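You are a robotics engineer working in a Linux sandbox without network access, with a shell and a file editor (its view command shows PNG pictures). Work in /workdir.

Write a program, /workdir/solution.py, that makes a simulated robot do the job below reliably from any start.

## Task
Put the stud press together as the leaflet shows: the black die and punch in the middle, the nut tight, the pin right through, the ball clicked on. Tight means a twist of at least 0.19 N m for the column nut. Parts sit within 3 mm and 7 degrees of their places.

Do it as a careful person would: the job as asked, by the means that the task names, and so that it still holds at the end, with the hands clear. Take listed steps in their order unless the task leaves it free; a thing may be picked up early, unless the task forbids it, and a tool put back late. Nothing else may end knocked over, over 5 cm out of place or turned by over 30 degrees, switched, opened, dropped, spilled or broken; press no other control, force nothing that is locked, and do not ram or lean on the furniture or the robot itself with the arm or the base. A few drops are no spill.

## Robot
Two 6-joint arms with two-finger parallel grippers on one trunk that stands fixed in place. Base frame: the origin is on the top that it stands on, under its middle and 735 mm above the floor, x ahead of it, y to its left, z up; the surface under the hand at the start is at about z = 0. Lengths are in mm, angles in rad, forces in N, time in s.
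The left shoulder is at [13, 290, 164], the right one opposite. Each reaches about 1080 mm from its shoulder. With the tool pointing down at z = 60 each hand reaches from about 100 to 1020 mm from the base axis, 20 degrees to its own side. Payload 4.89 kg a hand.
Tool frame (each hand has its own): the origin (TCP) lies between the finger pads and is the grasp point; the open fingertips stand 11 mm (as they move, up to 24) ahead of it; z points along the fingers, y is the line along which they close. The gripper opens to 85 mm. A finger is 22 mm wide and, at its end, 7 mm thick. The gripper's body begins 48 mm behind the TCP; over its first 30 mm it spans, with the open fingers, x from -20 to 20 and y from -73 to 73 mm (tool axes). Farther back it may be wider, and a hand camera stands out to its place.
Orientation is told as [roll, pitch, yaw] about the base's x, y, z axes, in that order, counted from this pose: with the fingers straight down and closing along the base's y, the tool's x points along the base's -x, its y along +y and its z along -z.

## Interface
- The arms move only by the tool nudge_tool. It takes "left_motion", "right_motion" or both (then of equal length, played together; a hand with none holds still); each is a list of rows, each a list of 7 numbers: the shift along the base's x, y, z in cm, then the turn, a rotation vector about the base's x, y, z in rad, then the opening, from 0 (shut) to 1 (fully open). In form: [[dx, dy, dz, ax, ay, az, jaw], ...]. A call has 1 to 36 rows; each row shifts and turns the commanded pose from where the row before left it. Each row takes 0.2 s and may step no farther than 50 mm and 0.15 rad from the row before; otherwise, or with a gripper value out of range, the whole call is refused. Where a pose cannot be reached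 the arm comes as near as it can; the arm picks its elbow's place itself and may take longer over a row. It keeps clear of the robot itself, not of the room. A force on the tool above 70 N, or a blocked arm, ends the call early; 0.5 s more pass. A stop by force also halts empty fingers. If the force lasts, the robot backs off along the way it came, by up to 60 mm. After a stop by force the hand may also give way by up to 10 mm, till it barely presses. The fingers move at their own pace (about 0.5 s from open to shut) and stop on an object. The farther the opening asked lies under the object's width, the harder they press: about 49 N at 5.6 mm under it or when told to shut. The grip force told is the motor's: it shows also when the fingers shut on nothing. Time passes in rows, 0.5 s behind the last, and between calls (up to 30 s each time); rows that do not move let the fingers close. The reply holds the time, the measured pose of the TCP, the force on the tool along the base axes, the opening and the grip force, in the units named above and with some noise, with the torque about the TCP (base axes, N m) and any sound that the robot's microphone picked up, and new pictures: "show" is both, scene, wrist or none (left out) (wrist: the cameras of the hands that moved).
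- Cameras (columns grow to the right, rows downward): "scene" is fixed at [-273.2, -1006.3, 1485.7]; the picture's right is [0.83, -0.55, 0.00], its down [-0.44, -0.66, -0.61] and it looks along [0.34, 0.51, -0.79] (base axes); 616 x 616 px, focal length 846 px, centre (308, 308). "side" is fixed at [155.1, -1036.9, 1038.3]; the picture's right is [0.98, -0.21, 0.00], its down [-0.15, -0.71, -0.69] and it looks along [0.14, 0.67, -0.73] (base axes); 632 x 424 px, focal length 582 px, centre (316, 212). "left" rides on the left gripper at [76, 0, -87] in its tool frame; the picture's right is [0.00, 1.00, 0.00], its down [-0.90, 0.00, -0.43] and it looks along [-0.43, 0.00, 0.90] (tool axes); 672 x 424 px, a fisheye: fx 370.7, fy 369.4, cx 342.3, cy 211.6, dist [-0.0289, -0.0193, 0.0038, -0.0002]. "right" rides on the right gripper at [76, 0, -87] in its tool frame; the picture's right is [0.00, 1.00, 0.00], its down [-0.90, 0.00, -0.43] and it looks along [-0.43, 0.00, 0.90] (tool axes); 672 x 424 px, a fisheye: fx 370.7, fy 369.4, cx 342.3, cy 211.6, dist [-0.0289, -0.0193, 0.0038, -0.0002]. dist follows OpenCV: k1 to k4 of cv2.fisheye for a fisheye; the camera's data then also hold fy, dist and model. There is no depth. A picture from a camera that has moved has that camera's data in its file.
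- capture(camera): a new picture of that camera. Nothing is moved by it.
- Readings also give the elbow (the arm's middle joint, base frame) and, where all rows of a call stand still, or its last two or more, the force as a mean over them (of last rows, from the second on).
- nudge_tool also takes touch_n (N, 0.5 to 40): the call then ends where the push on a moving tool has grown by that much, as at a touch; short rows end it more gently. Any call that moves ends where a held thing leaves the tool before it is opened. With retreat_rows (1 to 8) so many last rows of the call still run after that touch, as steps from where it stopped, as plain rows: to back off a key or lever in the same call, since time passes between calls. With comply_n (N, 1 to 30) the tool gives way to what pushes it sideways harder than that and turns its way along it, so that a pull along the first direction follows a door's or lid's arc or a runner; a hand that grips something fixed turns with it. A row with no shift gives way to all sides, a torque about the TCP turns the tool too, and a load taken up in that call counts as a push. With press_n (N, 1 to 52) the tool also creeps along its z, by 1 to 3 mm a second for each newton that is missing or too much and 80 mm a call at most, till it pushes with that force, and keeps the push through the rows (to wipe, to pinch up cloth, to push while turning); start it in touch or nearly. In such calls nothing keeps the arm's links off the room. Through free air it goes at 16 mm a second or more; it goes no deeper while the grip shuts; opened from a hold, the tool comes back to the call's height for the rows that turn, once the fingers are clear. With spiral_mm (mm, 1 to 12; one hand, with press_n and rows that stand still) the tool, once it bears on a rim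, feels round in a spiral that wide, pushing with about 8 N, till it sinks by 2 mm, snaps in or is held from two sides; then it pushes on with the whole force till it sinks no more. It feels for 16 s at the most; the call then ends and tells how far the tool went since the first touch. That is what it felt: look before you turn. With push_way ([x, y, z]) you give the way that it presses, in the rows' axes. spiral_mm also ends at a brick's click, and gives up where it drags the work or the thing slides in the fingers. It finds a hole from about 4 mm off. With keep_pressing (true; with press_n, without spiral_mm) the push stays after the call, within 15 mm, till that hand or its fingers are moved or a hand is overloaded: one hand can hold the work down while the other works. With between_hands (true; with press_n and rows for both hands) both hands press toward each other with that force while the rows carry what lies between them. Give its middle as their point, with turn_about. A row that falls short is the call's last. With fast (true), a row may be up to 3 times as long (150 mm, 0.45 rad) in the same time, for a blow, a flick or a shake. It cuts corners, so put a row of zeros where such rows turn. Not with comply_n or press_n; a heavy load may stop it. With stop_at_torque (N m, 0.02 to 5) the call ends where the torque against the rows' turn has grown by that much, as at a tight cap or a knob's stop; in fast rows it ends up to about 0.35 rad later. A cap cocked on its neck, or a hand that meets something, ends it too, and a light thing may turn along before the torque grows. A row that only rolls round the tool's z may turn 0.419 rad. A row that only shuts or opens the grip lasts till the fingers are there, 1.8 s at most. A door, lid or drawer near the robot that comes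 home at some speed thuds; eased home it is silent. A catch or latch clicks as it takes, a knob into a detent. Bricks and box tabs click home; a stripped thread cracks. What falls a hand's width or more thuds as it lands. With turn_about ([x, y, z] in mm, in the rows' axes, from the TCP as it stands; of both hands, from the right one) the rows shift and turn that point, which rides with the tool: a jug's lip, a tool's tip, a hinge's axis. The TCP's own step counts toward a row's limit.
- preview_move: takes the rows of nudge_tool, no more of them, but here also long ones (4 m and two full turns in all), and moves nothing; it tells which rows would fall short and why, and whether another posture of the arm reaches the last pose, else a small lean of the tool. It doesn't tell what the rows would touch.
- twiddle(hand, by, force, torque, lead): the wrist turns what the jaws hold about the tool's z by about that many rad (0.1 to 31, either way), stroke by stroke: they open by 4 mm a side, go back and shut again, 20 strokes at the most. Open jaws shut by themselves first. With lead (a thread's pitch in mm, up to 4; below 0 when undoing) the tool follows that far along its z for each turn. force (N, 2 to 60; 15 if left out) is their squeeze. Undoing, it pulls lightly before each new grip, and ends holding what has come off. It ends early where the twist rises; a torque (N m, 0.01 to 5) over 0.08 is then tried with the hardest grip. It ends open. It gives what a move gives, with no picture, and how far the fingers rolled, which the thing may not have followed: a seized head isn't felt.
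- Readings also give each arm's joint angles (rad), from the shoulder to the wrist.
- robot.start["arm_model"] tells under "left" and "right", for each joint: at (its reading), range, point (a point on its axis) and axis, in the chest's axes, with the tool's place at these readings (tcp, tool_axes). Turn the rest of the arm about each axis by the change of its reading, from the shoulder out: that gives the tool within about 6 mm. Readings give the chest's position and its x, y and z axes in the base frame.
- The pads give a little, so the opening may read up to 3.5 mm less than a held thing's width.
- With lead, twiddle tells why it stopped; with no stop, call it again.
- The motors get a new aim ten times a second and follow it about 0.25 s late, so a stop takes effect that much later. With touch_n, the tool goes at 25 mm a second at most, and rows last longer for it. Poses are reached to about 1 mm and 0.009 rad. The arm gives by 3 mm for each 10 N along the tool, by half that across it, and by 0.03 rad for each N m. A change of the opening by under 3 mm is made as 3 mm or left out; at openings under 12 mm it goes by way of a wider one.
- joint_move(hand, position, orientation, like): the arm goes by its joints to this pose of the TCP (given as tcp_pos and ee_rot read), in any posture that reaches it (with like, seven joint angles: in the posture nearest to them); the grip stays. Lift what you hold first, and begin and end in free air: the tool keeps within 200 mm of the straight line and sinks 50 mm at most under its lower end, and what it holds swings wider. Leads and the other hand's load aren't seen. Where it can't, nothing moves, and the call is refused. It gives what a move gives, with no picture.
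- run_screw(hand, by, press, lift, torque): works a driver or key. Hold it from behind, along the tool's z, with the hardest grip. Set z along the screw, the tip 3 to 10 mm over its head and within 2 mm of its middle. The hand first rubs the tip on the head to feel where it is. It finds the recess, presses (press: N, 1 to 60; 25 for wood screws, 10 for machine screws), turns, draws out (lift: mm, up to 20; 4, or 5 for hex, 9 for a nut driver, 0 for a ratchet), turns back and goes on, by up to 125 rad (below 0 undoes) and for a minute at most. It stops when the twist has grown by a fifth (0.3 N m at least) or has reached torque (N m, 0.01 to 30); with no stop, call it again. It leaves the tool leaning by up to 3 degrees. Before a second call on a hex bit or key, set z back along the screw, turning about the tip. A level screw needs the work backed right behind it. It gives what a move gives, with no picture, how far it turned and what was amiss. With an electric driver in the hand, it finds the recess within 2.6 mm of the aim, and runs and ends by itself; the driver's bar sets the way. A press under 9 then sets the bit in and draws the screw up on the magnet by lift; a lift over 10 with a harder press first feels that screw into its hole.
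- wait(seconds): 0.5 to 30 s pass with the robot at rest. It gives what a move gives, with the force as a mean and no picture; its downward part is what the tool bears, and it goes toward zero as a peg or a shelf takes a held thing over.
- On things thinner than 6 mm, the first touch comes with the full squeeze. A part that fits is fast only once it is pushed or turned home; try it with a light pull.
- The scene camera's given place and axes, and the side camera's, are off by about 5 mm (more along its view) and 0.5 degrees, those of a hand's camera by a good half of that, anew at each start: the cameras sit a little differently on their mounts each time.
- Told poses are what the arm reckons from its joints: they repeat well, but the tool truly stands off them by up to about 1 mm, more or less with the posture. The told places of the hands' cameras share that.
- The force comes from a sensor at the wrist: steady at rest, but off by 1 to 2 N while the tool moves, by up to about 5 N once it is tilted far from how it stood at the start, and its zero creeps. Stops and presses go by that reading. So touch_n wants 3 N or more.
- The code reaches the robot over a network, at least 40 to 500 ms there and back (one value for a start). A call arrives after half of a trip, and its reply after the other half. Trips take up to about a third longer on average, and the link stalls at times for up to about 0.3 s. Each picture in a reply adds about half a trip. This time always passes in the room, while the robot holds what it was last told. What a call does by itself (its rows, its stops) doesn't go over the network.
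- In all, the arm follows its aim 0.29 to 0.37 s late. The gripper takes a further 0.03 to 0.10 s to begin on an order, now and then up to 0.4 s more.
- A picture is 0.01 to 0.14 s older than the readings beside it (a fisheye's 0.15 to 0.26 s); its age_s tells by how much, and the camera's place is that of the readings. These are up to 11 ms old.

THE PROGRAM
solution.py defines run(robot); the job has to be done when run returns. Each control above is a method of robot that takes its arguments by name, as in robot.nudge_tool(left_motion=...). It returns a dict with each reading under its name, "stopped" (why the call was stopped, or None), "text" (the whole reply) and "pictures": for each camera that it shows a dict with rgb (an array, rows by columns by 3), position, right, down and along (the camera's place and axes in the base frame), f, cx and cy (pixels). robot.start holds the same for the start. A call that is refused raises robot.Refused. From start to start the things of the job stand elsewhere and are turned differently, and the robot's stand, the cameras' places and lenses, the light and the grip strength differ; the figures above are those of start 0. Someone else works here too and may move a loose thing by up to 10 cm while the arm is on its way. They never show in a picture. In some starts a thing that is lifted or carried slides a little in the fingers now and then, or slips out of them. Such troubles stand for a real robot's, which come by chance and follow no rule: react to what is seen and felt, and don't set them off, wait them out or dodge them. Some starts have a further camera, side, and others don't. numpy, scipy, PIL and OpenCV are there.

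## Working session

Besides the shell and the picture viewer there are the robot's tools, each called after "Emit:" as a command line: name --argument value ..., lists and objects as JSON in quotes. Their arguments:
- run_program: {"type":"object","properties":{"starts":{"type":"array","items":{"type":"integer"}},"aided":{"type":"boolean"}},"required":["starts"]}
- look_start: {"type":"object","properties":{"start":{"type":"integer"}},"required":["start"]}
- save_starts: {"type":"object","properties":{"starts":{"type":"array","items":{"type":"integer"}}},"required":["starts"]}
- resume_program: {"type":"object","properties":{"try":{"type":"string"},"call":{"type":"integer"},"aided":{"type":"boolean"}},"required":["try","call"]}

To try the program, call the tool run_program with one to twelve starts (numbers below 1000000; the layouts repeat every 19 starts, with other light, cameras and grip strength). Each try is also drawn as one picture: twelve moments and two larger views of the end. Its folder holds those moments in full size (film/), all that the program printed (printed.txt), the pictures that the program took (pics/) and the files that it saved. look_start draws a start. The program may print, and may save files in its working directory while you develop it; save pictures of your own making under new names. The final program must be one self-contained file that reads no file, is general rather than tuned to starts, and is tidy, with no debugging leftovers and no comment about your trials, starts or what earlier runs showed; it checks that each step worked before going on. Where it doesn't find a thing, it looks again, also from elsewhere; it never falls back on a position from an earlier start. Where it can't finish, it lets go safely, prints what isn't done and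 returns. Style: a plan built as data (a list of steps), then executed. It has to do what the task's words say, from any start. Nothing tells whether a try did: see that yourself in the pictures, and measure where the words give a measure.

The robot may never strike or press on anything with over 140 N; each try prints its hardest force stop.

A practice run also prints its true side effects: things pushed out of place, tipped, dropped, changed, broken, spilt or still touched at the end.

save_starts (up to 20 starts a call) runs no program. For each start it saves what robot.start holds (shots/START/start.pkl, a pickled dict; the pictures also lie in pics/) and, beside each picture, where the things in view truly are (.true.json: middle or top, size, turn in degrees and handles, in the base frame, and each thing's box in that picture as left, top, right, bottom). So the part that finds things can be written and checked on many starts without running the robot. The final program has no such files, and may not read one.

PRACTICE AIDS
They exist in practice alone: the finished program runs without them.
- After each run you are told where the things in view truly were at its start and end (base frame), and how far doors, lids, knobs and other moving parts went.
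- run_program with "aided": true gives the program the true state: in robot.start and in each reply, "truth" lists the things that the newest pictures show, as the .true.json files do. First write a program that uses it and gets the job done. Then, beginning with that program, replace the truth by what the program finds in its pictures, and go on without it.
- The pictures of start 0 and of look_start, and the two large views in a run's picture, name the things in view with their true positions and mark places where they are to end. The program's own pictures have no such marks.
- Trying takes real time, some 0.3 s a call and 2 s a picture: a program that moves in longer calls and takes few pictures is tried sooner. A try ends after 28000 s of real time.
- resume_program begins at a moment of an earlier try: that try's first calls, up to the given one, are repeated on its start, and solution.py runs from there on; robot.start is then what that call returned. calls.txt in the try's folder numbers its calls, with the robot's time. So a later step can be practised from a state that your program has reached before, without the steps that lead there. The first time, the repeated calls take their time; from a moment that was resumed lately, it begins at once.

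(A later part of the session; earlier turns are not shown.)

```bash
cd /workdir && cat src/g_scene.py src/h_grips.py
```

```text
# ---------------------------------------------------------------- knowing where things are

SURVEY_SPOTS = ((-70, -120, 130), (20, 30, 130), (130, 170, 130), (130, 170, 370), (20, 30, 370), (-70, -120, 370))
SURVEY_DODGES = ((0, 0, 0), (40, 0, 0), (0, 50, 0), (40, 50, 0), (0, 0, -1.2), (0, 0, 1.2), (80, 50, 0), (120, 50, 0))
SURVEY_BOX = ((-280, -545, 0), (370, 590, 100))


def find_base(cell):
    """The rough pose of the press's base, from the first two views that show it."""
    views = []
    for arm, (eye_y, target_y) in itertools.product(cell.arms, ((0, 0), (150, 30), (-130, -60), (300, 200))):
        eyes = [np.array([x, eye_y * arm.side, 400.0]) for x in (260, 320)]
        if view := cell.look(arm, np.array([400.0, target_y * arm.side, 0]), [(eye, 0) for eye in eyes]):
            arm.tint = np.median(view.rgb[60:260, 140:540].reshape(-1, 3), 0)
            views = views[-2:] + [view]
        if len(views) > 1:
            volume = Volume(views, (120, -350, 0), np.array([600, 350, 100]), 4, ["green"], CAMERA_POLE)
            guesses = volume.search(BASE_SHAPE, "green", UP, steps(1, 0.05), (10, 12))
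            merit, guess = max(guesses, key=lambda guess: guess[0], default=(0, None))
            if merit > 0.8:
                return fit(BASE_SHAPE, shifted(guess, -Z * guess[2, 3]), views, CAMERA_POLE, (6, 6, 0, 0, 0, 0.05), (10, 7, 5, 3))
    raise Setback("the base of the press is nowhere to be seen")


def get_bearings(cell):
    """Find the bench, and from it each camera's true place and the board's colour in it."""
    base = Part(BASE, find_base(cell), fitted=True)
    cell.parts, cell.bench, placings = [base], base.pose, []
    for arm in cell.arms:
        target, views = apply(cell.bench, (45, 0, 40)), []
        for distance, pitch, swing in ((380, 0.15, 0), (250, 0.55, -1.3), (240, 0.7, 0), (250, 0.55, 1.3)):
            sight = turn(Z * swing * arm.side) @ [math.sin(pitch), 0, -math.cos(pitch)]
            views.append(cell.look(arm, target, [(target - (distance + more) * sight, swing * arm.side) for more in (0, 40, 80)]))
        views = [view for view in views if view]
        if len(views) < 2:
            raise Setback(f"the {arm.name} camera cannot get a view of the press")
        arm.mount, placing, miss = calibrate(views, cell.bench, cell.things(base))
        if miss > 1.5:
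            raise Setback(f"the {arm.name} camera's views of the press do not agree")
        placings.append(placing)
        cell.bench = base.pose = np.mean(placings, 0)
        board = apply(cell.bench, list(itertools.product(range(-130, 180, 15), range(-400, 400, 15), [BOARD_TOP])))
        arm.tint = np.median(np.concatenate([view.sample(view.rgb, view.project(board[view.shows(board, cell.things())]))
                                             for view in views]), 0)


def find_leaflet(cell, views):
    """Narrow the room kept for the leaflet down to where it clearly stands, and screen it off in the views."""
    base, finds = cell.parts[0].bulk, []
    best = sorted(views, key=lambda view: -len(Trace(view, LEAFLET_FACE, cell.bench, base).points))[:6]
    for aside in steps(LEAFLET_PLAY, 12):
        placing = fit(LEAFLET_FACE, cell.bench @ pose(Y * aside), best, base, (8, 8, 0.5, 0.002, 0.005, 0.03), (10, 7, 5, 3, 2))
        finds.append((edge_support(LEAFLET_FACE, placing, best, base), inverse(cell.bench) @ placing))
    support, placing = max(finds, key=lambda find: find[0])
    cell.leaflet = leaflet_bulk(max(abs(other[1, 3] - placing[1, 3]) for merit, other in finds if merit > support - 0.06)).at(placing)
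    for view in views:
        view.screen += cell.leaflet.at(cell.bench)


def survey(cell, kit, height=390, fallen=False):
    """Look over the whole table for those parts of the kit whose places are not known."""
    views = []
    for arm, (eye_x, target_x, y) in itertools.product(cell.arms, SURVEY_SPOTS):
        spots = [(apply(cell.bench, (eye_x + ahead, (y - inward) * arm.side, height)), yaw * arm.side)
                 for ahead, inward, yaw in SURVEY_DODGES]
        views.append(cell.look(arm, apply(cell.bench, (target_x, 1.05 * y * arm.side, 0)), spots))
    views, corners = [view for view in views if view], apply(cell.bench, SURVEY_BOX)
    if not cell.surveyed:
        find_leaflet(cell, views)
    for least, rivals, effort in ((0.52, 1, 1), (0.15, 1 + fallen, 4)):
        missing = list((Counter(kit) - Counter(part.kind for part in cell.parts)).elements())
        if missing:
            finds = identify(missing * rivals, views, *corners, cell.things(), 2.5, fallen, effort=effort)
            cell.parts += [Part(kind, placing) for score, kind, placing in finds if score > least]
    cell.surveyed = True


def settled(kind, placing, others):
    """The pose with the noise taken out of it: level if it nearly is, and resting on what it nearly touches."""
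    for mask in ((0, 0, 1), (1, 1, 0)) if kind.round else np.eye(3):
        up = placing[:3, :3] @ (placing[2, :3] * mask)
        if angle_between(up, Z) * kind.shape.radius < 2:
            placing = turned(placing, turn_onto(up, Z), apply(placing, kind.shape.centre))
    lift = np.arange(-2.5, 2.6, 0.25)
    gaps = np.array([kind.gaps(shifted(placing, Z * height), others).min() for height in lift])
    return shifted(placing, Z * lift[gaps > 0][0]) if gaps[0] < 0 < gaps[-1] else placing


def examine(cell, part):
    """Find the part's pose anew from near by, and those of its neighbours.  Gives the views; none if it is not there."""
    kind, target, views = part.kind, part.middle, []
    top = target[2] + kind.shape.radius + 30
    if part.lost:
        target = target - Z * (cell.things().hit(target[None], -Z[None])[0] - 12)
    for reach, least in ((110 if part.lost else 35, CLEAR), (125, 0.52), (125, SURE)):
        for _ in range(1 if views else 2):
            views.append(cell.look_closely(target, 0.8 * kind.shape.radius + 50 * part.lost, views, cell.things(part)))
        for other in cell.parts:
            if not (other is part or other.fitted or other.lost) and other.bulk.distance(target[None])[0] < kind.shape.radius + 90:
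                score, _, placing = refine(other.kind, other.pose, views, cell.things(other))
                other.pose = placing if score > SURE else other.pose
        span, level = (kind.shape.radius + reach) * np.array([1, 1, 0]), target * [1, 1, 0]
        finds = identify([kind], views[-3:], level - span, level + span + Z * max(top, 80), cell.things(part),
                         1.5 if span[0] < 85 else 2, reach > 100 or part.setbacks > 0, [(kind, part.pose)])
        if finds and finds[0][0] > least:
            part.pose, part.lost = settled(kind, finds[0][2], cell.things(part)), False
            return views if norm((part.middle - target)[:2]) < 30 else examine(cell, part)
    return []


def signs_of_hole(view, placing, others, ways):
    """For each direction from the ball's centre: how squarely it is seen, how dark a spot it shows, how flat the outline is."""
    placing = fit(KNOB_SHAPE, placing, [view], others, (1.5, 1.5, 1.5, 0, 0, 0), (7, 5, 3, 2, 1.5))
    centre, first = apply(placing, Z * KNOB_FLAT), unit(cross(ways, [0.6, 0.8, 0]))
    mouths, ring = centre + KNOB_FLAT * ways, circle(8)[:, :1, None] * first + circle(8)[:, 1:2, None] * cross(ways, first)
    facing = ramp((unit(view.eye - mouths) * ways).sum(1), 0.1, 0.5) * view.shows(mouths, others)
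    inside, around = (np.log(view.sample(view.soft, view.project(mouths + radius * ring)).mean(-1) + 6.0) for radius in (2.3, 6.3))
    scale, trace, flatness = view.focal[0] / norm(view.eye - centre), Trace(view, KNOB_SHAPE, placing, others), 0
    if len(trace.points) > 8:
        dents = -trace.match(placing, 3.5 * scale).offsets * trace.outward(placing) / scale
        apart = np.arccos((ways @ unit(apply(placing, trace.points) - centre).T).clip(-1, 1))
        cut = KNOB_RADIUS * (1 - np.cos(np.maximum(math.acos(KNOB_FLAT / KNOB_RADIUS) - apart, 0)))
        flatness = (np.exp(-((dents - cut) / 0.6) ** 2) - np.exp(-(dents / 0.6) ** 2)) @ trace.weights
    return facing, np.maximum(around.min(0) - inside.max(0), 0), flatness


def hole_in_ball(views, placing, others, expected):
    """The direction of the ball's hole and True; or, if no view shows it, its likeliest direction and False."""
    ways = sphere(3000)
    signs = [signs_of_hole(view, placing, others, ways) for view in views]
    merit = sum((facing * darkness) ** 2 for facing, darkness, _ in signs)
    if merit.max() > 0.18:
        near = ways @ ways[merit.argmax()] > 0.95
        return unit(np.maximum(merit - 0.2 * merit.max(), 0) * near @ ways), True
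    odds = np.exp(1.5 * ways @ expected + sum(facing * (20 * darkness - 4 * facing) + flatness for facing, darkness, flatness in signs))
    return ways[::3][(ramp(ways[::3] @ ways.T, 0.5, 1) @ odds).argmax()], False


def with_hole(placing, direction):
    """The ball's pose, turned so that its hole points this way."""
    return turned(placing, turn_onto(-placing[:3, 2], direction), apply(placing, Z * KNOB_FLAT))


def examine_ball(cell, part, views, expected):
    """Go round the lying ball until its hole is seen, or as much of it as can be."""
    others = cell.things(part)
    while True:
        direction, found = hole_in_ball(views, part.pose, others, expected)
        if found or len(views) > 4:
            part.pose = with_hole(part.pose, direction)
            return
        views.append(cell.look_closely(part.middle, 10, views, others, pitch=1.0))


def seek(cell, kind, kit, seat):
    """A loose part of this kind, freshly seen from near by."""
    def awkwardness(part):
        return norm(part.pose[:3, 3] - seat[:3, 3]) > 25, part.setbacks, round(1 - abs(part.pose[2, 2]), 1), cell.parts.index(part)

    for height in (None, 330, 280, 400):
        if height:
            survey(cell, kit, height, fallen=True)
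        for part in sorted((part for part in cell.parts if part.kind is kind and not part.fitted), key=awkwardness):
            underside = -part.pose[:3, 2]
            if views := examine(cell, part):
                if kind is KNOB and norm(part.pose[:3, 3] - seat[:3, 3]) > 25:
                    examine_ball(cell, part, views, underside)
                return part
            cell.parts.remove(part)
    raise Missing(f"the {kind.name} is nowhere to be seen")


def measure_hold(cell, arm, view):
    """Find how the part truly sits in the fingers: about as it was gripped, unless it has clearly slid or swung."""
    part, tool, others = arm.load, arm.tool, cell.things()
    shape, across = part.kind.shape, tool[:3, 1]
    fall = unit(tool[2, 1] * across - Z)

    def trial(slide, swing):
        start = shifted(turned(tool @ part.grip.hold, turn(swing * across), apply(tool, Z * 16)), slide * fall)
        leeway = (0.8, 0.5, 2 if slide else 0.5, 0.003, 0.06 if swing else 0.008, 0.003)
        placing = fit(shape, start, [view], others, leeway, (9, 6, 4, 2.5, 2, 1.5), np.column_stack([cross(across, fall), across, fall]))
        return edge_support(shape, placing, [view], others) - 0.14 * bool(slide) - 0.08 * bool(swing), placing

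    slips = [(slide, 0) for slide in (0, 2, 5, 9, -2, -5)] + [(1, swing) for swing in (-0.3, -0.12, 0.12, 0.3) if part.kind is not KNOB]
    support, placing = max((trial(*slip) for slip in slips), key=lambda find: find[0])
    if support > 0.25:
        part.grip = replace(part.grip, hold=inverse(tool) @ placing)


def drift(cell, view, part):
    """The small move that takes a fitted part from its known pose to where this view shows it."""
    def trial(shift):
        placing = fit(shape, shifted(part.pose, shift), [view], others, (1.5, 1.5, 0.5, 0.001, 0.001, 0.008), (6, 4, 3, 2, 1.5))
        return edge_support(shape, placing, [view], others) - 0.008 * norm(shift), placing

    shape, others = part.kind.shape, cell.things(part)
    return max(map(trial, (0 * Z, *2.5 * circle(4))), key=lambda find: find[0])[1] @ inverse(part.pose)
# ---------------------------------------------------------------- choosing grips

SPREAD = 10.0  # how much wider than a part the fingers open
STANDOFF = 45.0  # the straight run of the open hand to a part and away from it
LIFT = 55.0
HOVER = 22.0  # the gap between a part and its seat while both are looked at
STEEPEST = 1.15  # how far the hand may lean to pick a part up
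NO_WAY = (np.inf, None)


@dataclass
class Grip:
    hold: np.ndarray  # the part's pose in the tool frame
    width: float
    cost: float
    pinch: int
    central: bool


@lru_cache(maxsize=None)
def grips_on(kind):
    """All ways to have the pads on the kind's pinches: from any side, and more or less deep and off centre."""
    grips = []
    for (rank, (middle, across, width)), side, lean in itertools.product(
            enumerate(kind.pinches), SIDES[kind.round:], np.arange(0, 2 * np.pi, np.pi / 12)):
        along = turn(across * lean) @ turn_onto(X, across) @ -Z
        rotation = np.column_stack([cross(side * across, along), side * across, along])
        for aside, depth in itertools.product((0, -4, 4, -7, 7), (2, 4, 6, 9, 13)):
            tool = pose(middle - rotation @ [aside, 0, fingertip(width) - depth], rotation)
            grips.append(Grip(inverse(tool), width, 0.3 * rank + 0.05 * abs(aside) + 1.6 / depth, rank, aside == 0))
    return grips


def cheapest(candidates, judge):
    """The cheapest (cost, result) that `judge` makes of the candidates, given as (least cost, item)."""
    best = NO_WAY
    for least, item in sorted(candidates, key=lambda candidate: candidate[0]):
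        if least >= best[0] - 0.04:
            break
        best = min(best, judge(least, item), key=lambda outcome: outcome[0])
    return best


def tools_at(arm, kind, grip, placing, steepest):
    """Costs and poses of the tool that has this grip on a part in this pose."""
    tools = placing @ kind.symmetries @ inverse(grip.hold)
    lean = np.arccos(-tools[:, 2, 2].clip(-1, 1))
    outward = unit((placing[:3, 3] - arm.root) * [1, 1, 0])
    return np.where(lean < steepest, lean ** 2 + 0.1 * (1 + tools[:, :3, 0] @ outward), np.inf), tools


def plan_reach(cell, arm, part, grip, placing, out, steepest, wanted):
    """(cost, tool) for taking or leaving the part in this pose, from which the shift `out` frees it."""
    costs, tools = tools_at(arm, part.kind, grip, placing, steepest)
    for hand, failed, setbacks in part.shunned:
        alike = (np.einsum("kij,ij->k", tools[:, :3, :3], failed[:3, :3]) > 2.8) & (norm((tools - failed)[:, :3, 3]) < 150)
        costs[alike] += np.inf if hand is arm and setbacks == part.setbacks else 1
    things = cell.things(part)
    around = things + part.kind.shape.bulk.at(placing)
    tightest = -0.7 if grip is part.grip else 0.5  # a measured hold is off by the camera's error

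    def crowding(room):
        return np.where(room > tightest, 0.4 * np.maximum(wanted - room, 0), np.inf)

    def judge(_, k):
        tool, room = tools[k], wanted
        if not all(cell.stance(arm, place, things) for place in (tool, shifted(tool, out), backed(tool, STANDOFF))):
            return NO_WAY
        for share in (0, 0.33, 0.67, 1):
            room = min(room, hand_gap(grip.width + SPREAD, backed(tool, share * STANDOFF), around, wanted))
            if room <= tightest:
                return NO_WAY
            room = min(room, hand_gap(grip.width, shifted(tool, share * out), things, wanted))
        return costs[k] + crowding(room), tool

    corners = np.array([(x, side * (grip.width / 2 + y), fingertip(grip.width), 1)
                        for x in (-11, -4, 4, 11) for side in SIDES for y in (0, 6, 12)])
    corners = (corners @ tools.transpose(0, 2, 1))[..., :3]
    room = things.near(corners[0].mean(0), 70).distance(corners.reshape(-1, 3)).reshape(len(tools), -1).min(1)
    return cheapest(zip(costs + crowding(room), range(len(tools))), judge)


def plan_fit(cell, arm, part, grip, step):
    """(cost, (tool, how far short of its seat the part then is)) for fitting the part with this grip."""
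    def judge(least, short):
        out = -step.way_in(cell) * (step.entry + HOVER - short)
        cost, tool = plan_reach(cell, arm, part, grip, step.home(cell, short), out, step.steepest, 2.0)
        return least + cost, (tool, short)

    return cheapest({0.06 * slack ** 2: step.rest + slack for slack in (0, step.slack / 2, step.slack)}.items(), judge)


def least_fit_cost(cell, arm, grip, step):
    return tools_at(arm, step.kind, grip, step.home(cell), step.steepest)[0].min()


def plan_handover(cell, giver, part, held, step):
    """(cost, (grip, poses in the giver's tool frame)) for the other hand to take the part over and then fit it."""
    taker, holding = cell.other(giver), hand_bulk(held.width) + hand_bulk(held.width + SPREAD)
    loaded = holding + part.kind.shape.bulk.at(held.hold)

    def clear(grip, offset):
        return offset[2, 2] < 0.3 and all(
            hand_gap(grip.width, shifted(offset, Z * back), holding, 3) >= 3
            and hand_gap(grip.width + SPREAD, backed(offset, back), loaded, 3) >= 3 for back in (0, 15, 30, 50, 80))

    def judge(_, grip):
        offsets = [offset for offset in held.hold @ part.kind.symmetries @ inverse(grip.hold) if clear(grip, offset)]
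        return (grip.cost + plan_fit(cell, taker, part, grip, step)[0], (grip, offsets)) if offsets else NO_WAY

    return cheapest([(grip.cost + least_fit_cost(cell, taker, grip, step), grip)
                     for grip in grips_on(part.kind) if grip.central], judge)


def picks_of(cell, part):
    """The grips that are not too steep for the lying part, as (least cost, (arm, grip, their own cost))."""
    reaching = {arm: 0.5 * rank + 3 * (norm((part.middle - cell.other(arm).root)[:2]) < 280)
                for rank, arm in enumerate(cell.arms_for(part.middle))}
    picks = [(tools_at(arm, part.kind, grip, part.pose, STEEPEST)[0].min(), arm, grip, grip.cost + reaching[arm])
             for arm in cell.arms for grip in grips_on(part.kind)]
    return [(least + cost, (arm, grip, cost)) for least, arm, grip, cost in picks if least < np.inf]


def plan_pick(cell, part, arm, grip, cost):
    """(cost, (arm, grip, tool)) for picking the part up in this way."""
    more, tool = plan_reach(cell, arm, part, grip, part.pose, Z * LIFT, STEEPEST, 3.5)
    return cost + more, (arm, grip, tool)


def plain_picks(cell, part):
    """The best way to pick the part up by each of its pinches, whatever is to follow; the best of them first."""
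    picks = picks_of(cell, part)
    bests = [cheapest([pick for pick in picks if pick[1][1].pinch == rank], lambda _, choice: plan_pick(cell, part, *choice))
             for rank in range(len(part.kind.pinches))]
    return [pick for cost, pick in sorted(bests, key=lambda best: best[0]) if pick]


def choose_pick(cell, part, step):
    """(arm, grip, tool): so that the part can be fitted at once, or else be handed over, or at least be moved."""
    def judge(_, choice):
        cost, pick = plan_pick(cell, part, *choice)
        return (cost + plan_fit(cell, pick[0], part, pick[1], step)[0], pick) if cost < np.inf else NO_WAY

    direct = cheapest([(least + least_fit_cost(cell, *choice[:2], step), choice) for least, choice in picks_of(cell, part)], judge)[1]
    picks = [direct] if direct else plain_picks(cell, part)
    if len(picks) > 1:
        return next((pick for pick in picks if plan_handover(cell, pick[0], part, pick[1], step)[1]), picks[0])
    return picks[0] if picks else None
```

```bash
cd /workdir && cat src/i_actions.py src/j_plan.py
```

```text
# ---------------------------------------------------------------- handling the parts

def close_on(arm, part, grip):
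    arm.move(opening=0, rest=3)
    if abs(arm.width - grip.width) > 3.5:
        arm.move(opening=max(arm.width, grip.width) + SPREAD, rest=2)
        arm.move(backed(arm.aim, STANDOFF), step=15)
        raise Setback(f"the fingers did not close on the {part.kind.name} as they should")


def reach_in(arm, tool, part):
    """Run the open hand straight in to the pose; it backs out if it meets something on the way."""
    standoff = arm.aim
    arm.move(backed(tool, 20), step=15)
    if arm.move(tool, step=3, touch_n=5, rest=1):
        if (tool - arm.tool)[:3, 3] @ tool[:3, 2] > 3:
            arm.move(backed(arm.aim, 20), standoff, step=15)
            part.shunned += ((arm, tool, part.setbacks),)
            raise Setback(f"the hand met something on its way to the {part.kind.name}")
        arm.move(backed(arm.aim, 1), step=3)


def approach(cell, arm, part, tool, then):
    """Travel to this pose for the part's sake and give the view from there."""
    try:
        cell.travel(arm, tool, then, show=True)
    except Setback:
        part.shunned += ((arm, tool, part.setbacks),)
        raise
    return cell.view(arm)


def pick_up(cell, part, arm, grip, tool):
    kind, others = part.kind, cell.things(part)
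    arm.move(opening=grip.width + SPREAD)
    views = [approach(cell, arm, part, backed(tool, STANDOFF), [tool, shifted(tool, Z * LIFT)])]
    seen = fit(kind.shape, part.pose, views, others, (1.5, 1.5, 0.3, 0.005, 0.005, 0.02 * (not kind.round)), (6, 4, 3, 2, 1.5))
    if likeness(kind, seen, views, others) < 0.3:
        raise Setback(f"the {kind.name} is no longer where it was")
    reach_in(arm, seen @ inverse(part.pose) @ tool, part)
    close_on(arm, part, grip)
    arm.load, part.grip = part, grip
    if arm.move(shifted(arm.aim, Z * LIFT), step=5, touch_n=22):
        let_go(arm)
        raise Setback(f"the {kind.name} is stuck")


def let_go(arm):
    """Open the fingers and draw the hand back."""
    width, part = arm.load.grip.width, arm.unload()
    arm.move(opening=width + SPREAD, rest=2)
    arm.move(backed(arm.aim, STANDOFF), step=15, show=True)
    return part


def put_down(cell, arm):
    """Set the held part down on a free spot of the board."""
    part, things = arm.load, cell.things()
    below = max(fingertip(part.grip.width), apply(part.grip.hold, part.kind.shape.skin)[:, 2].max())
    spots = apply(cell.bench, list(itertools.product(range(-90, 150, 20), range(-370, 371, 20), [BOARD_TOP + 20])))
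    room = things[things.centre[:, 0, 2] > BOARD_TOP].distance(spots)
    for k in np.argsort(norm(spots - arm.aim[:3, 3]) / 12 - np.minimum(room, 70 + part.kind.shape.radius))[:150]:
        tool = pose(spots[k] + Z * below, tool_rotation(-Z, heading(spots[k] - arm.root)))
        if cell.stance(arm, tool, things) and cell.clearance(arm, tool, things) > 18 and cell.route(arm, tool, things):
            cell.travel(arm, tool)
            arm.move(shifted(tool, -Z * 35), step=2, touch_n=4)
            break
    let_go(arm).lost = True


def fetch(cell, part, step):
    """Pick the part up for this step and give the arm; where it is hemmed in, first move its nearest neighbour away."""
    for pick in itertools.takewhile(bool, (choose_pick(cell, part, step) for _ in range(10))):
        with suppress(Blocked):
            pick_up(cell, part, *pick)
            return pick[0]
    loose = [other for other in cell.parts if not (other is part or other.fitted or other.lost)]
    for other in sorted(loose, key=lambda other: gap(part.kind.shape, part.pose, other.bulk, 80)):
        if gap(part.kind.shape, part.pose, other.bulk, 80) < 80 and examine(cell, other) and (picks := plain_picks(cell, other)):
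            pick_up(cell, other, *picks[0])
            put_down(cell, picks[0][0])
            examine(cell, other)
            break
    raise Setback(f"there was no room to take the {part.kind.name}")


def hand_over(cell, giver, step):
    part, taker = giver.load, cell.other(giver)
    plan = plan_handover(cell, giver, part, part.grip, step)[1]
    if plan is None:
        put_down(cell, giver)
        raise Setback(f"the {part.kind.name} cannot be fitted as it is held")
    grip, offsets = plan
    taker.move(opening=grip.width + SPREAD)
    offset = cell.meet(giver, offsets, STANDOFF)
    held = giver.tool @ part.grip.hold
    seen = fit(part.kind.shape, held, [cell.view(taker)], cell.things(), (1, 1, 1, 0.003, 0.003, 0.003), (6, 4, 3, 2, 1.5))
    reach_in(taker, seen @ inverse(held) @ giver.tool @ offset, part)
    close_on(taker, part, grip)
    let_go(giver)
    taker.load, part.grip = part, grip
    giver.move(backed(giver.aim, STANDOFF), step=15)
    return taker


def inspect_ball(cell, arm):
    """Show the held ball to the other camera until that has seen its hole squarely; False if it never does."""
    part, other = arm.load, cell.other(arm)
    own = cell.view(arm)
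    measure_hold(cell, arm, own)
    centre, hand = apply(part.grip.hold, Z * KNOB_FLAT), hand_bulk(part.grip.width)
    views, expected = [own.moved(inverse(arm.tool))], -part.grip.hold[:3, 2]
    other.move(opening=OPEN)
    for _ in range(5):
        hole = -part.grip.hold[:3, 2]
        ways = [way for way in sphere(150) if way @ hole > 0.86 and np.isinf(hand.hit(centre + 16 * way, way[None], -3)[0])]
        offsets = [pose(centre, turn_onto(Z, way)) @ looking(Z * 165, np.zeros(3), yaw) for way in ways for yaw in steps(np.pi, 0.8)]
        offsets = [offset for offset in offsets if hand_gap(OPEN, offset, hand) > 15]
        if not offsets:
            break
        cell.meet(arm, offsets)
        views.append(cell.view(other).moved(inverse(arm.tool)))
        other.move(backed(other.aim, 60))
        hole, found = hole_in_ball(views, part.grip.hold, hand[:0], expected)
        part.grip = replace(part.grip, hold=with_hole(part.grip.hold, hole))
        if found and angle_between(hole, views[-1].eye - centre) < 0.8:
            return True
    return False


def make_ready(cell, arm, step):
    """Pass the part from hand to hand until one can fit it; gives that arm."""
    for _ in range(3):
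        if (step.kind is not KNOB or inspect_ball(cell, arm)) and plan_fit(cell, arm, arm.load, arm.load.grip, step)[0] < np.inf:
            return arm
        arm = hand_over(cell, arm, step)
    raise Setback(f"neither hand gets a grip with which it can fit the {step.kind.name}")


def line_up(cell, arm, step):
    """Hover before the seat and look at both; gives the tool's goal and how far short of its seat that leaves the part."""
    part, support = arm.load, step.support(cell)
    for _ in range(5):
        cost, plan = plan_fit(cell, arm, part, part.grip, step)
        if cost == np.inf:
            break
        tool, short = plan
        placing = tool @ part.grip.hold
        hover = shifted(tool, -step.way_in(cell) * (step.entry + HOVER - short))
        try:
            view = approach(cell, arm, part, hover, [tool, backed(tool, STANDOFF)])
        except Blocked:
            continue
        measure_hold(cell, arm, view)
        change = drift(cell, cell.past_loads(view), support)
        goal, moved = change @ placing @ inverse(part.grip.hold), change @ support.pose
        support.pose = pose([*moved[:2, 3], support.pose[2, 3]], turn(Z * heading(moved[:3, 0])))
        if norm((goal - tool)[:3, 3]) < 6 and angle_between(goal[:3, 2], tool[:3, 2]) < 0.1:
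            return goal, short
    raise Setback(f"the {part.kind.name}, as it sits in the fingers, cannot be brought before its seat")


def fit_in(cell, arm, step):
    """Guide the held part into its seat, feeling round for the way in where it catches."""
    if step.through:
        line_up(cell, arm, step)
        insist_on(cell, [step.through], cell.past_loads(cell.view(arm)))
    gripped = arm.load.grip.hold
    goal, short = line_up(cell, arm, step)
    way, hover, depth = step.way_in(cell), arm.aim, step.entry - short
    snug, near_enough = step.snug, np.clip(0.4 * depth, 2.5, 6)

    def left():
        return (goal - arm.tool)[:3, 3] @ way

    for hand in cell.arms:
        hand.heard.clear()
    arm.trim(shifted(goal, -way * (depth + 4)), way)
    if arm.move(shifted(goal, way * (3 if short == step.rest else 0)), step=2, rest=1, touch_n=step.touch):
        slid = norm((arm.load.grip.hold - gripped)[:3, 3])  # by so much, a shallow seat's rim may be taken for its floor
        snug = min(snug, depth - 0.5 - 1.5 * slid)
    for press, width, least in ((10, 4, snug), (12, 4, near_enough), (16, 5, near_enough), (22, 6, near_enough)):
        if left() > least and norm(cross((goal - arm.tool)[:3, 3], way)) < 5.5:
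            arm.move(rest=3, press_n=press, spiral_mm=width, push_way=way.tolist())
    if left() > near_enough:
        arm.move(shifted(arm.aim, -way * (depth + 4 - left())), step=4, touch_n=25)
        arm.move(hover, step=10)
        raise Setback(f"the {step.kind.name} does not go into its seat")


def is_seated(cell, part, step, views):
    """Whether the views show the part in its seat, or resting on the way into it."""
    part.pose = step.home(cell, step.rest)
    views = [view.moved(inverse(drift(cell, view, step.support(cell)))) for view in views]
    others, finds = cell.things(part), []
    for short in np.linspace(0, step.rest, 1 + int(step.rest / 3)):
        placing = fit(part.kind.shape, step.home(cell, short), views, others, (1, 1, 1.5, 0.02, 0.02, 0.02), (7, 5, 3, 2, 1.5))
        if part.kind.apart(placing, step.home(cell, short)) < max(2.8, 0.05 * part.kind.shape.radius):
            finds.append((likeness(part.kind, placing, views, others), short))
    score, short = max(finds, default=(0, step.rest))
    part.pose = step.home(cell, short)
    return score > step.sure


def second_look(cell, part):
    views = []
    for _ in range(2):
        views.append(cell.look_closely(part.middle, 0.8 * part.kind.shape.radius, views, cell.things(part)))
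    return views


def is_in_place(cell, part, step, view):
    """Whether the part is seated, as this view shows it or else on a second look."""
    return is_seated(cell, part, step, [view]) or is_seated(cell, part, step, second_look(cell, part))


def look_over(cell, steps, view=None):
    """Those of these earlier steps whose parts are no longer in their seats."""
    parts = {step: next(part for part in cell.parts if part.fitted is step) for step in steps}
    view = view or cell.look_closely(np.mean([part.middle for part in parts.values()], 0), 40, [], cell.things(*parts.values()))
    return [step for step, part in parts.items() if not is_in_place(cell, part, step, view)]


def insist_on(cell, steps, view=None):
    """Have those of these earlier steps done again whose parts have left their seats."""
    if undone := look_over(cell, steps, view):
        for part in cell.parts:
            part.fitted = None if part.fitted in undone else part.fitted
        raise Undone(*undone)


def come_over(cell, part, support, opening, height, yaw=None):
    """Bring a hand straight over the part's axis; gives the arm and its pose with the fingertips at that height of the part."""
    place, things = apply(part.pose, Z * (height + fingertip(opening))), cell.things()
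    for arm in sorted(cell.arms, key=lambda arm: norm(arm.aim[:3, 3] - place)):
        for angle in heading(place - arm.root) + np.array([0, -0.5, 0.5, -1, 1]) if yaw is None else [yaw]:
            tool = pose(place, tool_rotation(-Z, angle))
            if cell.stance(arm, tool, things) and cell.stance(arm, backed(tool, STANDOFF), things):
                arm.move(opening=opening)
                cell.travel(arm, backed(tool, STANDOFF), then=[tool], show=True)
                return arm, drift(cell, cell.view(arm), support) @ tool
    raise Setback(f"no hand can get over the {part.kind.name}")


def screw_down(cell, part, step):
    arm, tool = come_over(cell, part, step.support(cell), 40, 6)
    reach_in(arm, tool, part)
    tight, height = False, np.inf
    while not tight and tool[2, 3] - step.rest - 4 < arm.tool[2, 3] < height - 1:
        height = arm.tool[2, 3]
        tight = arm.screw(NUT_TORQUE, THREAD_PITCH)
    arm.unwind(STANDOFF)
    arm.move(backed(tool, STANDOFF), show=True)
    if not (tight and is_in_place(cell, part, replace(step, rest=0.0), cell.view(arm))):
        raise Setback("the nut is not down tight")


def click_on(cell, part, step):
    if cell.has_heard("snap"):
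        return
    arm, tool = come_over(cell, part, step.support(cell), 0, KNOB_FLAT + KNOB_RADIUS)
    arm.move(backed(tool, 6), step=15)
    if arm.move(backed(tool, -8), step=2, touch_n=4):
        for press in (40, 52):
            if not cell.has_heard("snap"):
                arm.move(rest=15, press_n=press)
    with suppress(Setback):  # the arm springs back as the load comes off, and may end a little beside its aim
        arm.move(backed(tool, STANDOFF), step=15)
    if not cell.has_heard("snap"):
        raise Setback("the ball has not clicked on")


def centre_lever(cell, part, step):
    """Pinch the ball from both sides where it should stand, as the lever has play in its fork."""
    lever, opening = step.support(cell), 55
    lever.pose = lever.fitted.home(cell)
    part.pose = step.home(cell)
    arm, tool = come_over(cell, part, lever.fitted.support(cell), opening, KNOB_FLAT - 4, heading(lever.pose[:3, 0]))
    reach_in(arm, tool, part)
    arm.move(opening=2 * KNOB_RADIUS - 2, rest=4)
    arm.move(opening=opening, rest=2)
    arm.move(backed(tool, STANDOFF), step=15, show=True)
    if not is_in_place(cell, lever, lever.fitted, cell.view(arm)):
        raise Setback("the lever stands askew")
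# ---------------------------------------------------------------- the plan

NUT_TORQUE, THREAD_PITCH = 0.3, 1.25
TRIES = 8


@dataclass(eq=False)
class Step:
    """One part, and how it is fitted to the part that it goes `on`, in that part's frame."""
    kind: Kind
    on: Kind
    seat: np.ndarray
    entry: float  # how far short of its seat it first meets something
    way: tuple = (0, 0, -1)  # the direction in which it goes in
    touch: float = 5.0  # the push at which it counts as having caught
    snug: float = 1.5  # how far short it may stop without being felt in
    slack: float = 0.0  # how far it may be left to slide home by its weight
    steepest: float = 1.0  # how far the hand may lean
    rest: float = 0.0  # how far short of its seat it stays until it is driven home
    finish: tuple = ()  # what is done to it once it is let go
    sure: float = 0.48  # the likeness from which it counts as seen in its seat
    covers: tuple = ()  # earlier steps that are looked over first, as they cannot be mended afterwards
    through: "Step" = None  # the step that fits the part through which it is passed

    def support(self, cell):
        return next(part for part in cell.parts if part.fitted and part.kind is self.on)

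    def way_in(self, cell):
        return self.support(cell).pose[:3, :3] @ self.way

    def home(self, cell, short=0.0):
        return shifted(self.support(cell).pose @ self.seat, -short * self.way_in(cell))


DIE_STEPS = [Step(kind, BASE, pose((0, y, 30.8)), entry=14, slack=5)
             for kind, y in zip((BRASS_DIE, BLACK_DIE, BRASS_DIE), STATIONS)]
FENCE_STEP = Step(FENCE, BASE, pose((33, 0, 28.5)), entry=17, covers=(*DIE_STEPS,))
SPRING_STEPS = [Step(SPRING, HEAD, pose((0, y, 15.8)), entry=4, sure=0.78) for y in STATIONS]
PUNCH_STEPS = [Step(kind, HEAD, pose((0, y, -12.3)), entry=52, slack=5, through=spring)
               for kind, y, spring in zip((BRASS_PUNCH, BLACK_PUNCH, BRASS_PUNCH), STATIONS, SPRING_STEPS)]
PLAN = [
    *DIE_STEPS,
    FENCE_STEP,
    Step(HEAD, BASE, pose((0, 0, 86)), entry=88, touch=9, steepest=0.6, covers=(*DIE_STEPS, FENCE_STEP)),
    Step(WASHER, BASE, pose((COLUMN_X, 0, 156.3)), entry=19, slack=4),
    Step(NUT, BASE, pose((COLUMN_X, 0, 162.6)), entry=12.5, rest=8.3, finish=(screw_down,)),
    *SPRING_STEPS,
    *PUNCH_STEPS,
    Step(LEVER, HEAD, pose((0, 0, 52)), entry=21, covers=(*PUNCH_STEPS,)),
    Step(PIN, HEAD, pose((PIVOT_X, 23.5, 61), turn_onto(Z, -Y)), entry=42, way=(0, 1, 0), touch=8),
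    Step(KNOB, LEVER, pose((HANDLE_X, 0, 79)), entry=13.5, snug=4, steepest=1.2, rest=1.3, finish=(click_on, centre_lever)),
]
KIT = [step.kind for step in PLAN]
LAST_LOOK = [step for step in PLAN if step.kind in (FENCE, LEVER, PIN, KNOB)]  # with these in place, the rest is captive


def carry_out(cell, step):
    """Fit the step's part; after a setback, go on from wherever the part then is."""
    part, placed, held_tries = None, False, 0
    for _ in range(TRIES):
        try:
            if step.covers and not part:
                insist_on(cell, step.covers)
            placed = placed and is_seated(cell, part, step, second_look(cell, part))
            if not placed:
                arm = next((arm for arm in cell.arms if arm.load), None)
                held_tries = held_tries + 1 if arm else 0
                if arm and (arm.load is not part or held_tries > 2):
                    put_down(cell, arm)
                if not (arm and arm.load):
                    part, held_tries = seek(cell, step.kind, KIT, step.home(cell)), 0
                    arm = fetch(cell, part, step)
                arm = make_ready(cell, arm, step)
                fit_in(cell, arm, step)
                placed = True
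                let_go(arm)
                if not is_seated(cell, part, step, [cell.view(arm)]):
                    continue
            for action in step.finish:
                action(cell, part, step)
            part.fitted = step
            return True
        except Setback as setback:
            print(f"Setback: {setback}.")
            if part:
                part.setbacks += 1
    return False


def withdraw(cell):
    """Put down whatever is still held, and take both hands away from the press."""
    for arm in cell.arms:
        with suppress(Setback):
            if arm.load:
                put_down(cell, arm)
        with suppress(Setback):
            cell.park(arm, np.array([[*apply(cell.bench, (50, 0, 120)), 130]]))


def names_of(steps):
    return ", ".join(step.kind.name for step in steps)


def run(robot):
    cell, remaining, redone = Cell(robot), list(PLAN), 0
    try:
        get_bearings(cell)
        survey(cell, KIT)
        while remaining and redone < TRIES:
            try:
                if not carry_out(cell, remaining[0]):
                    break
                remaining.pop(0)
            except Undone as undone:
                print(f"Setback: out of its seat again: {names_of(undone.args)}.")
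                remaining, redone = [*undone.args, *remaining], redone + 1
        with suppress(Setback):
            remaining = remaining or look_over(cell, LAST_LOOK)
    except Exception as trouble:
        print(f"Stopping: {trouble}.")
    if cell.bench is not None:
        withdraw(cell)
    print(f"Not in place: {names_of(remaining)}." if remaining else "The press is assembled.")
```

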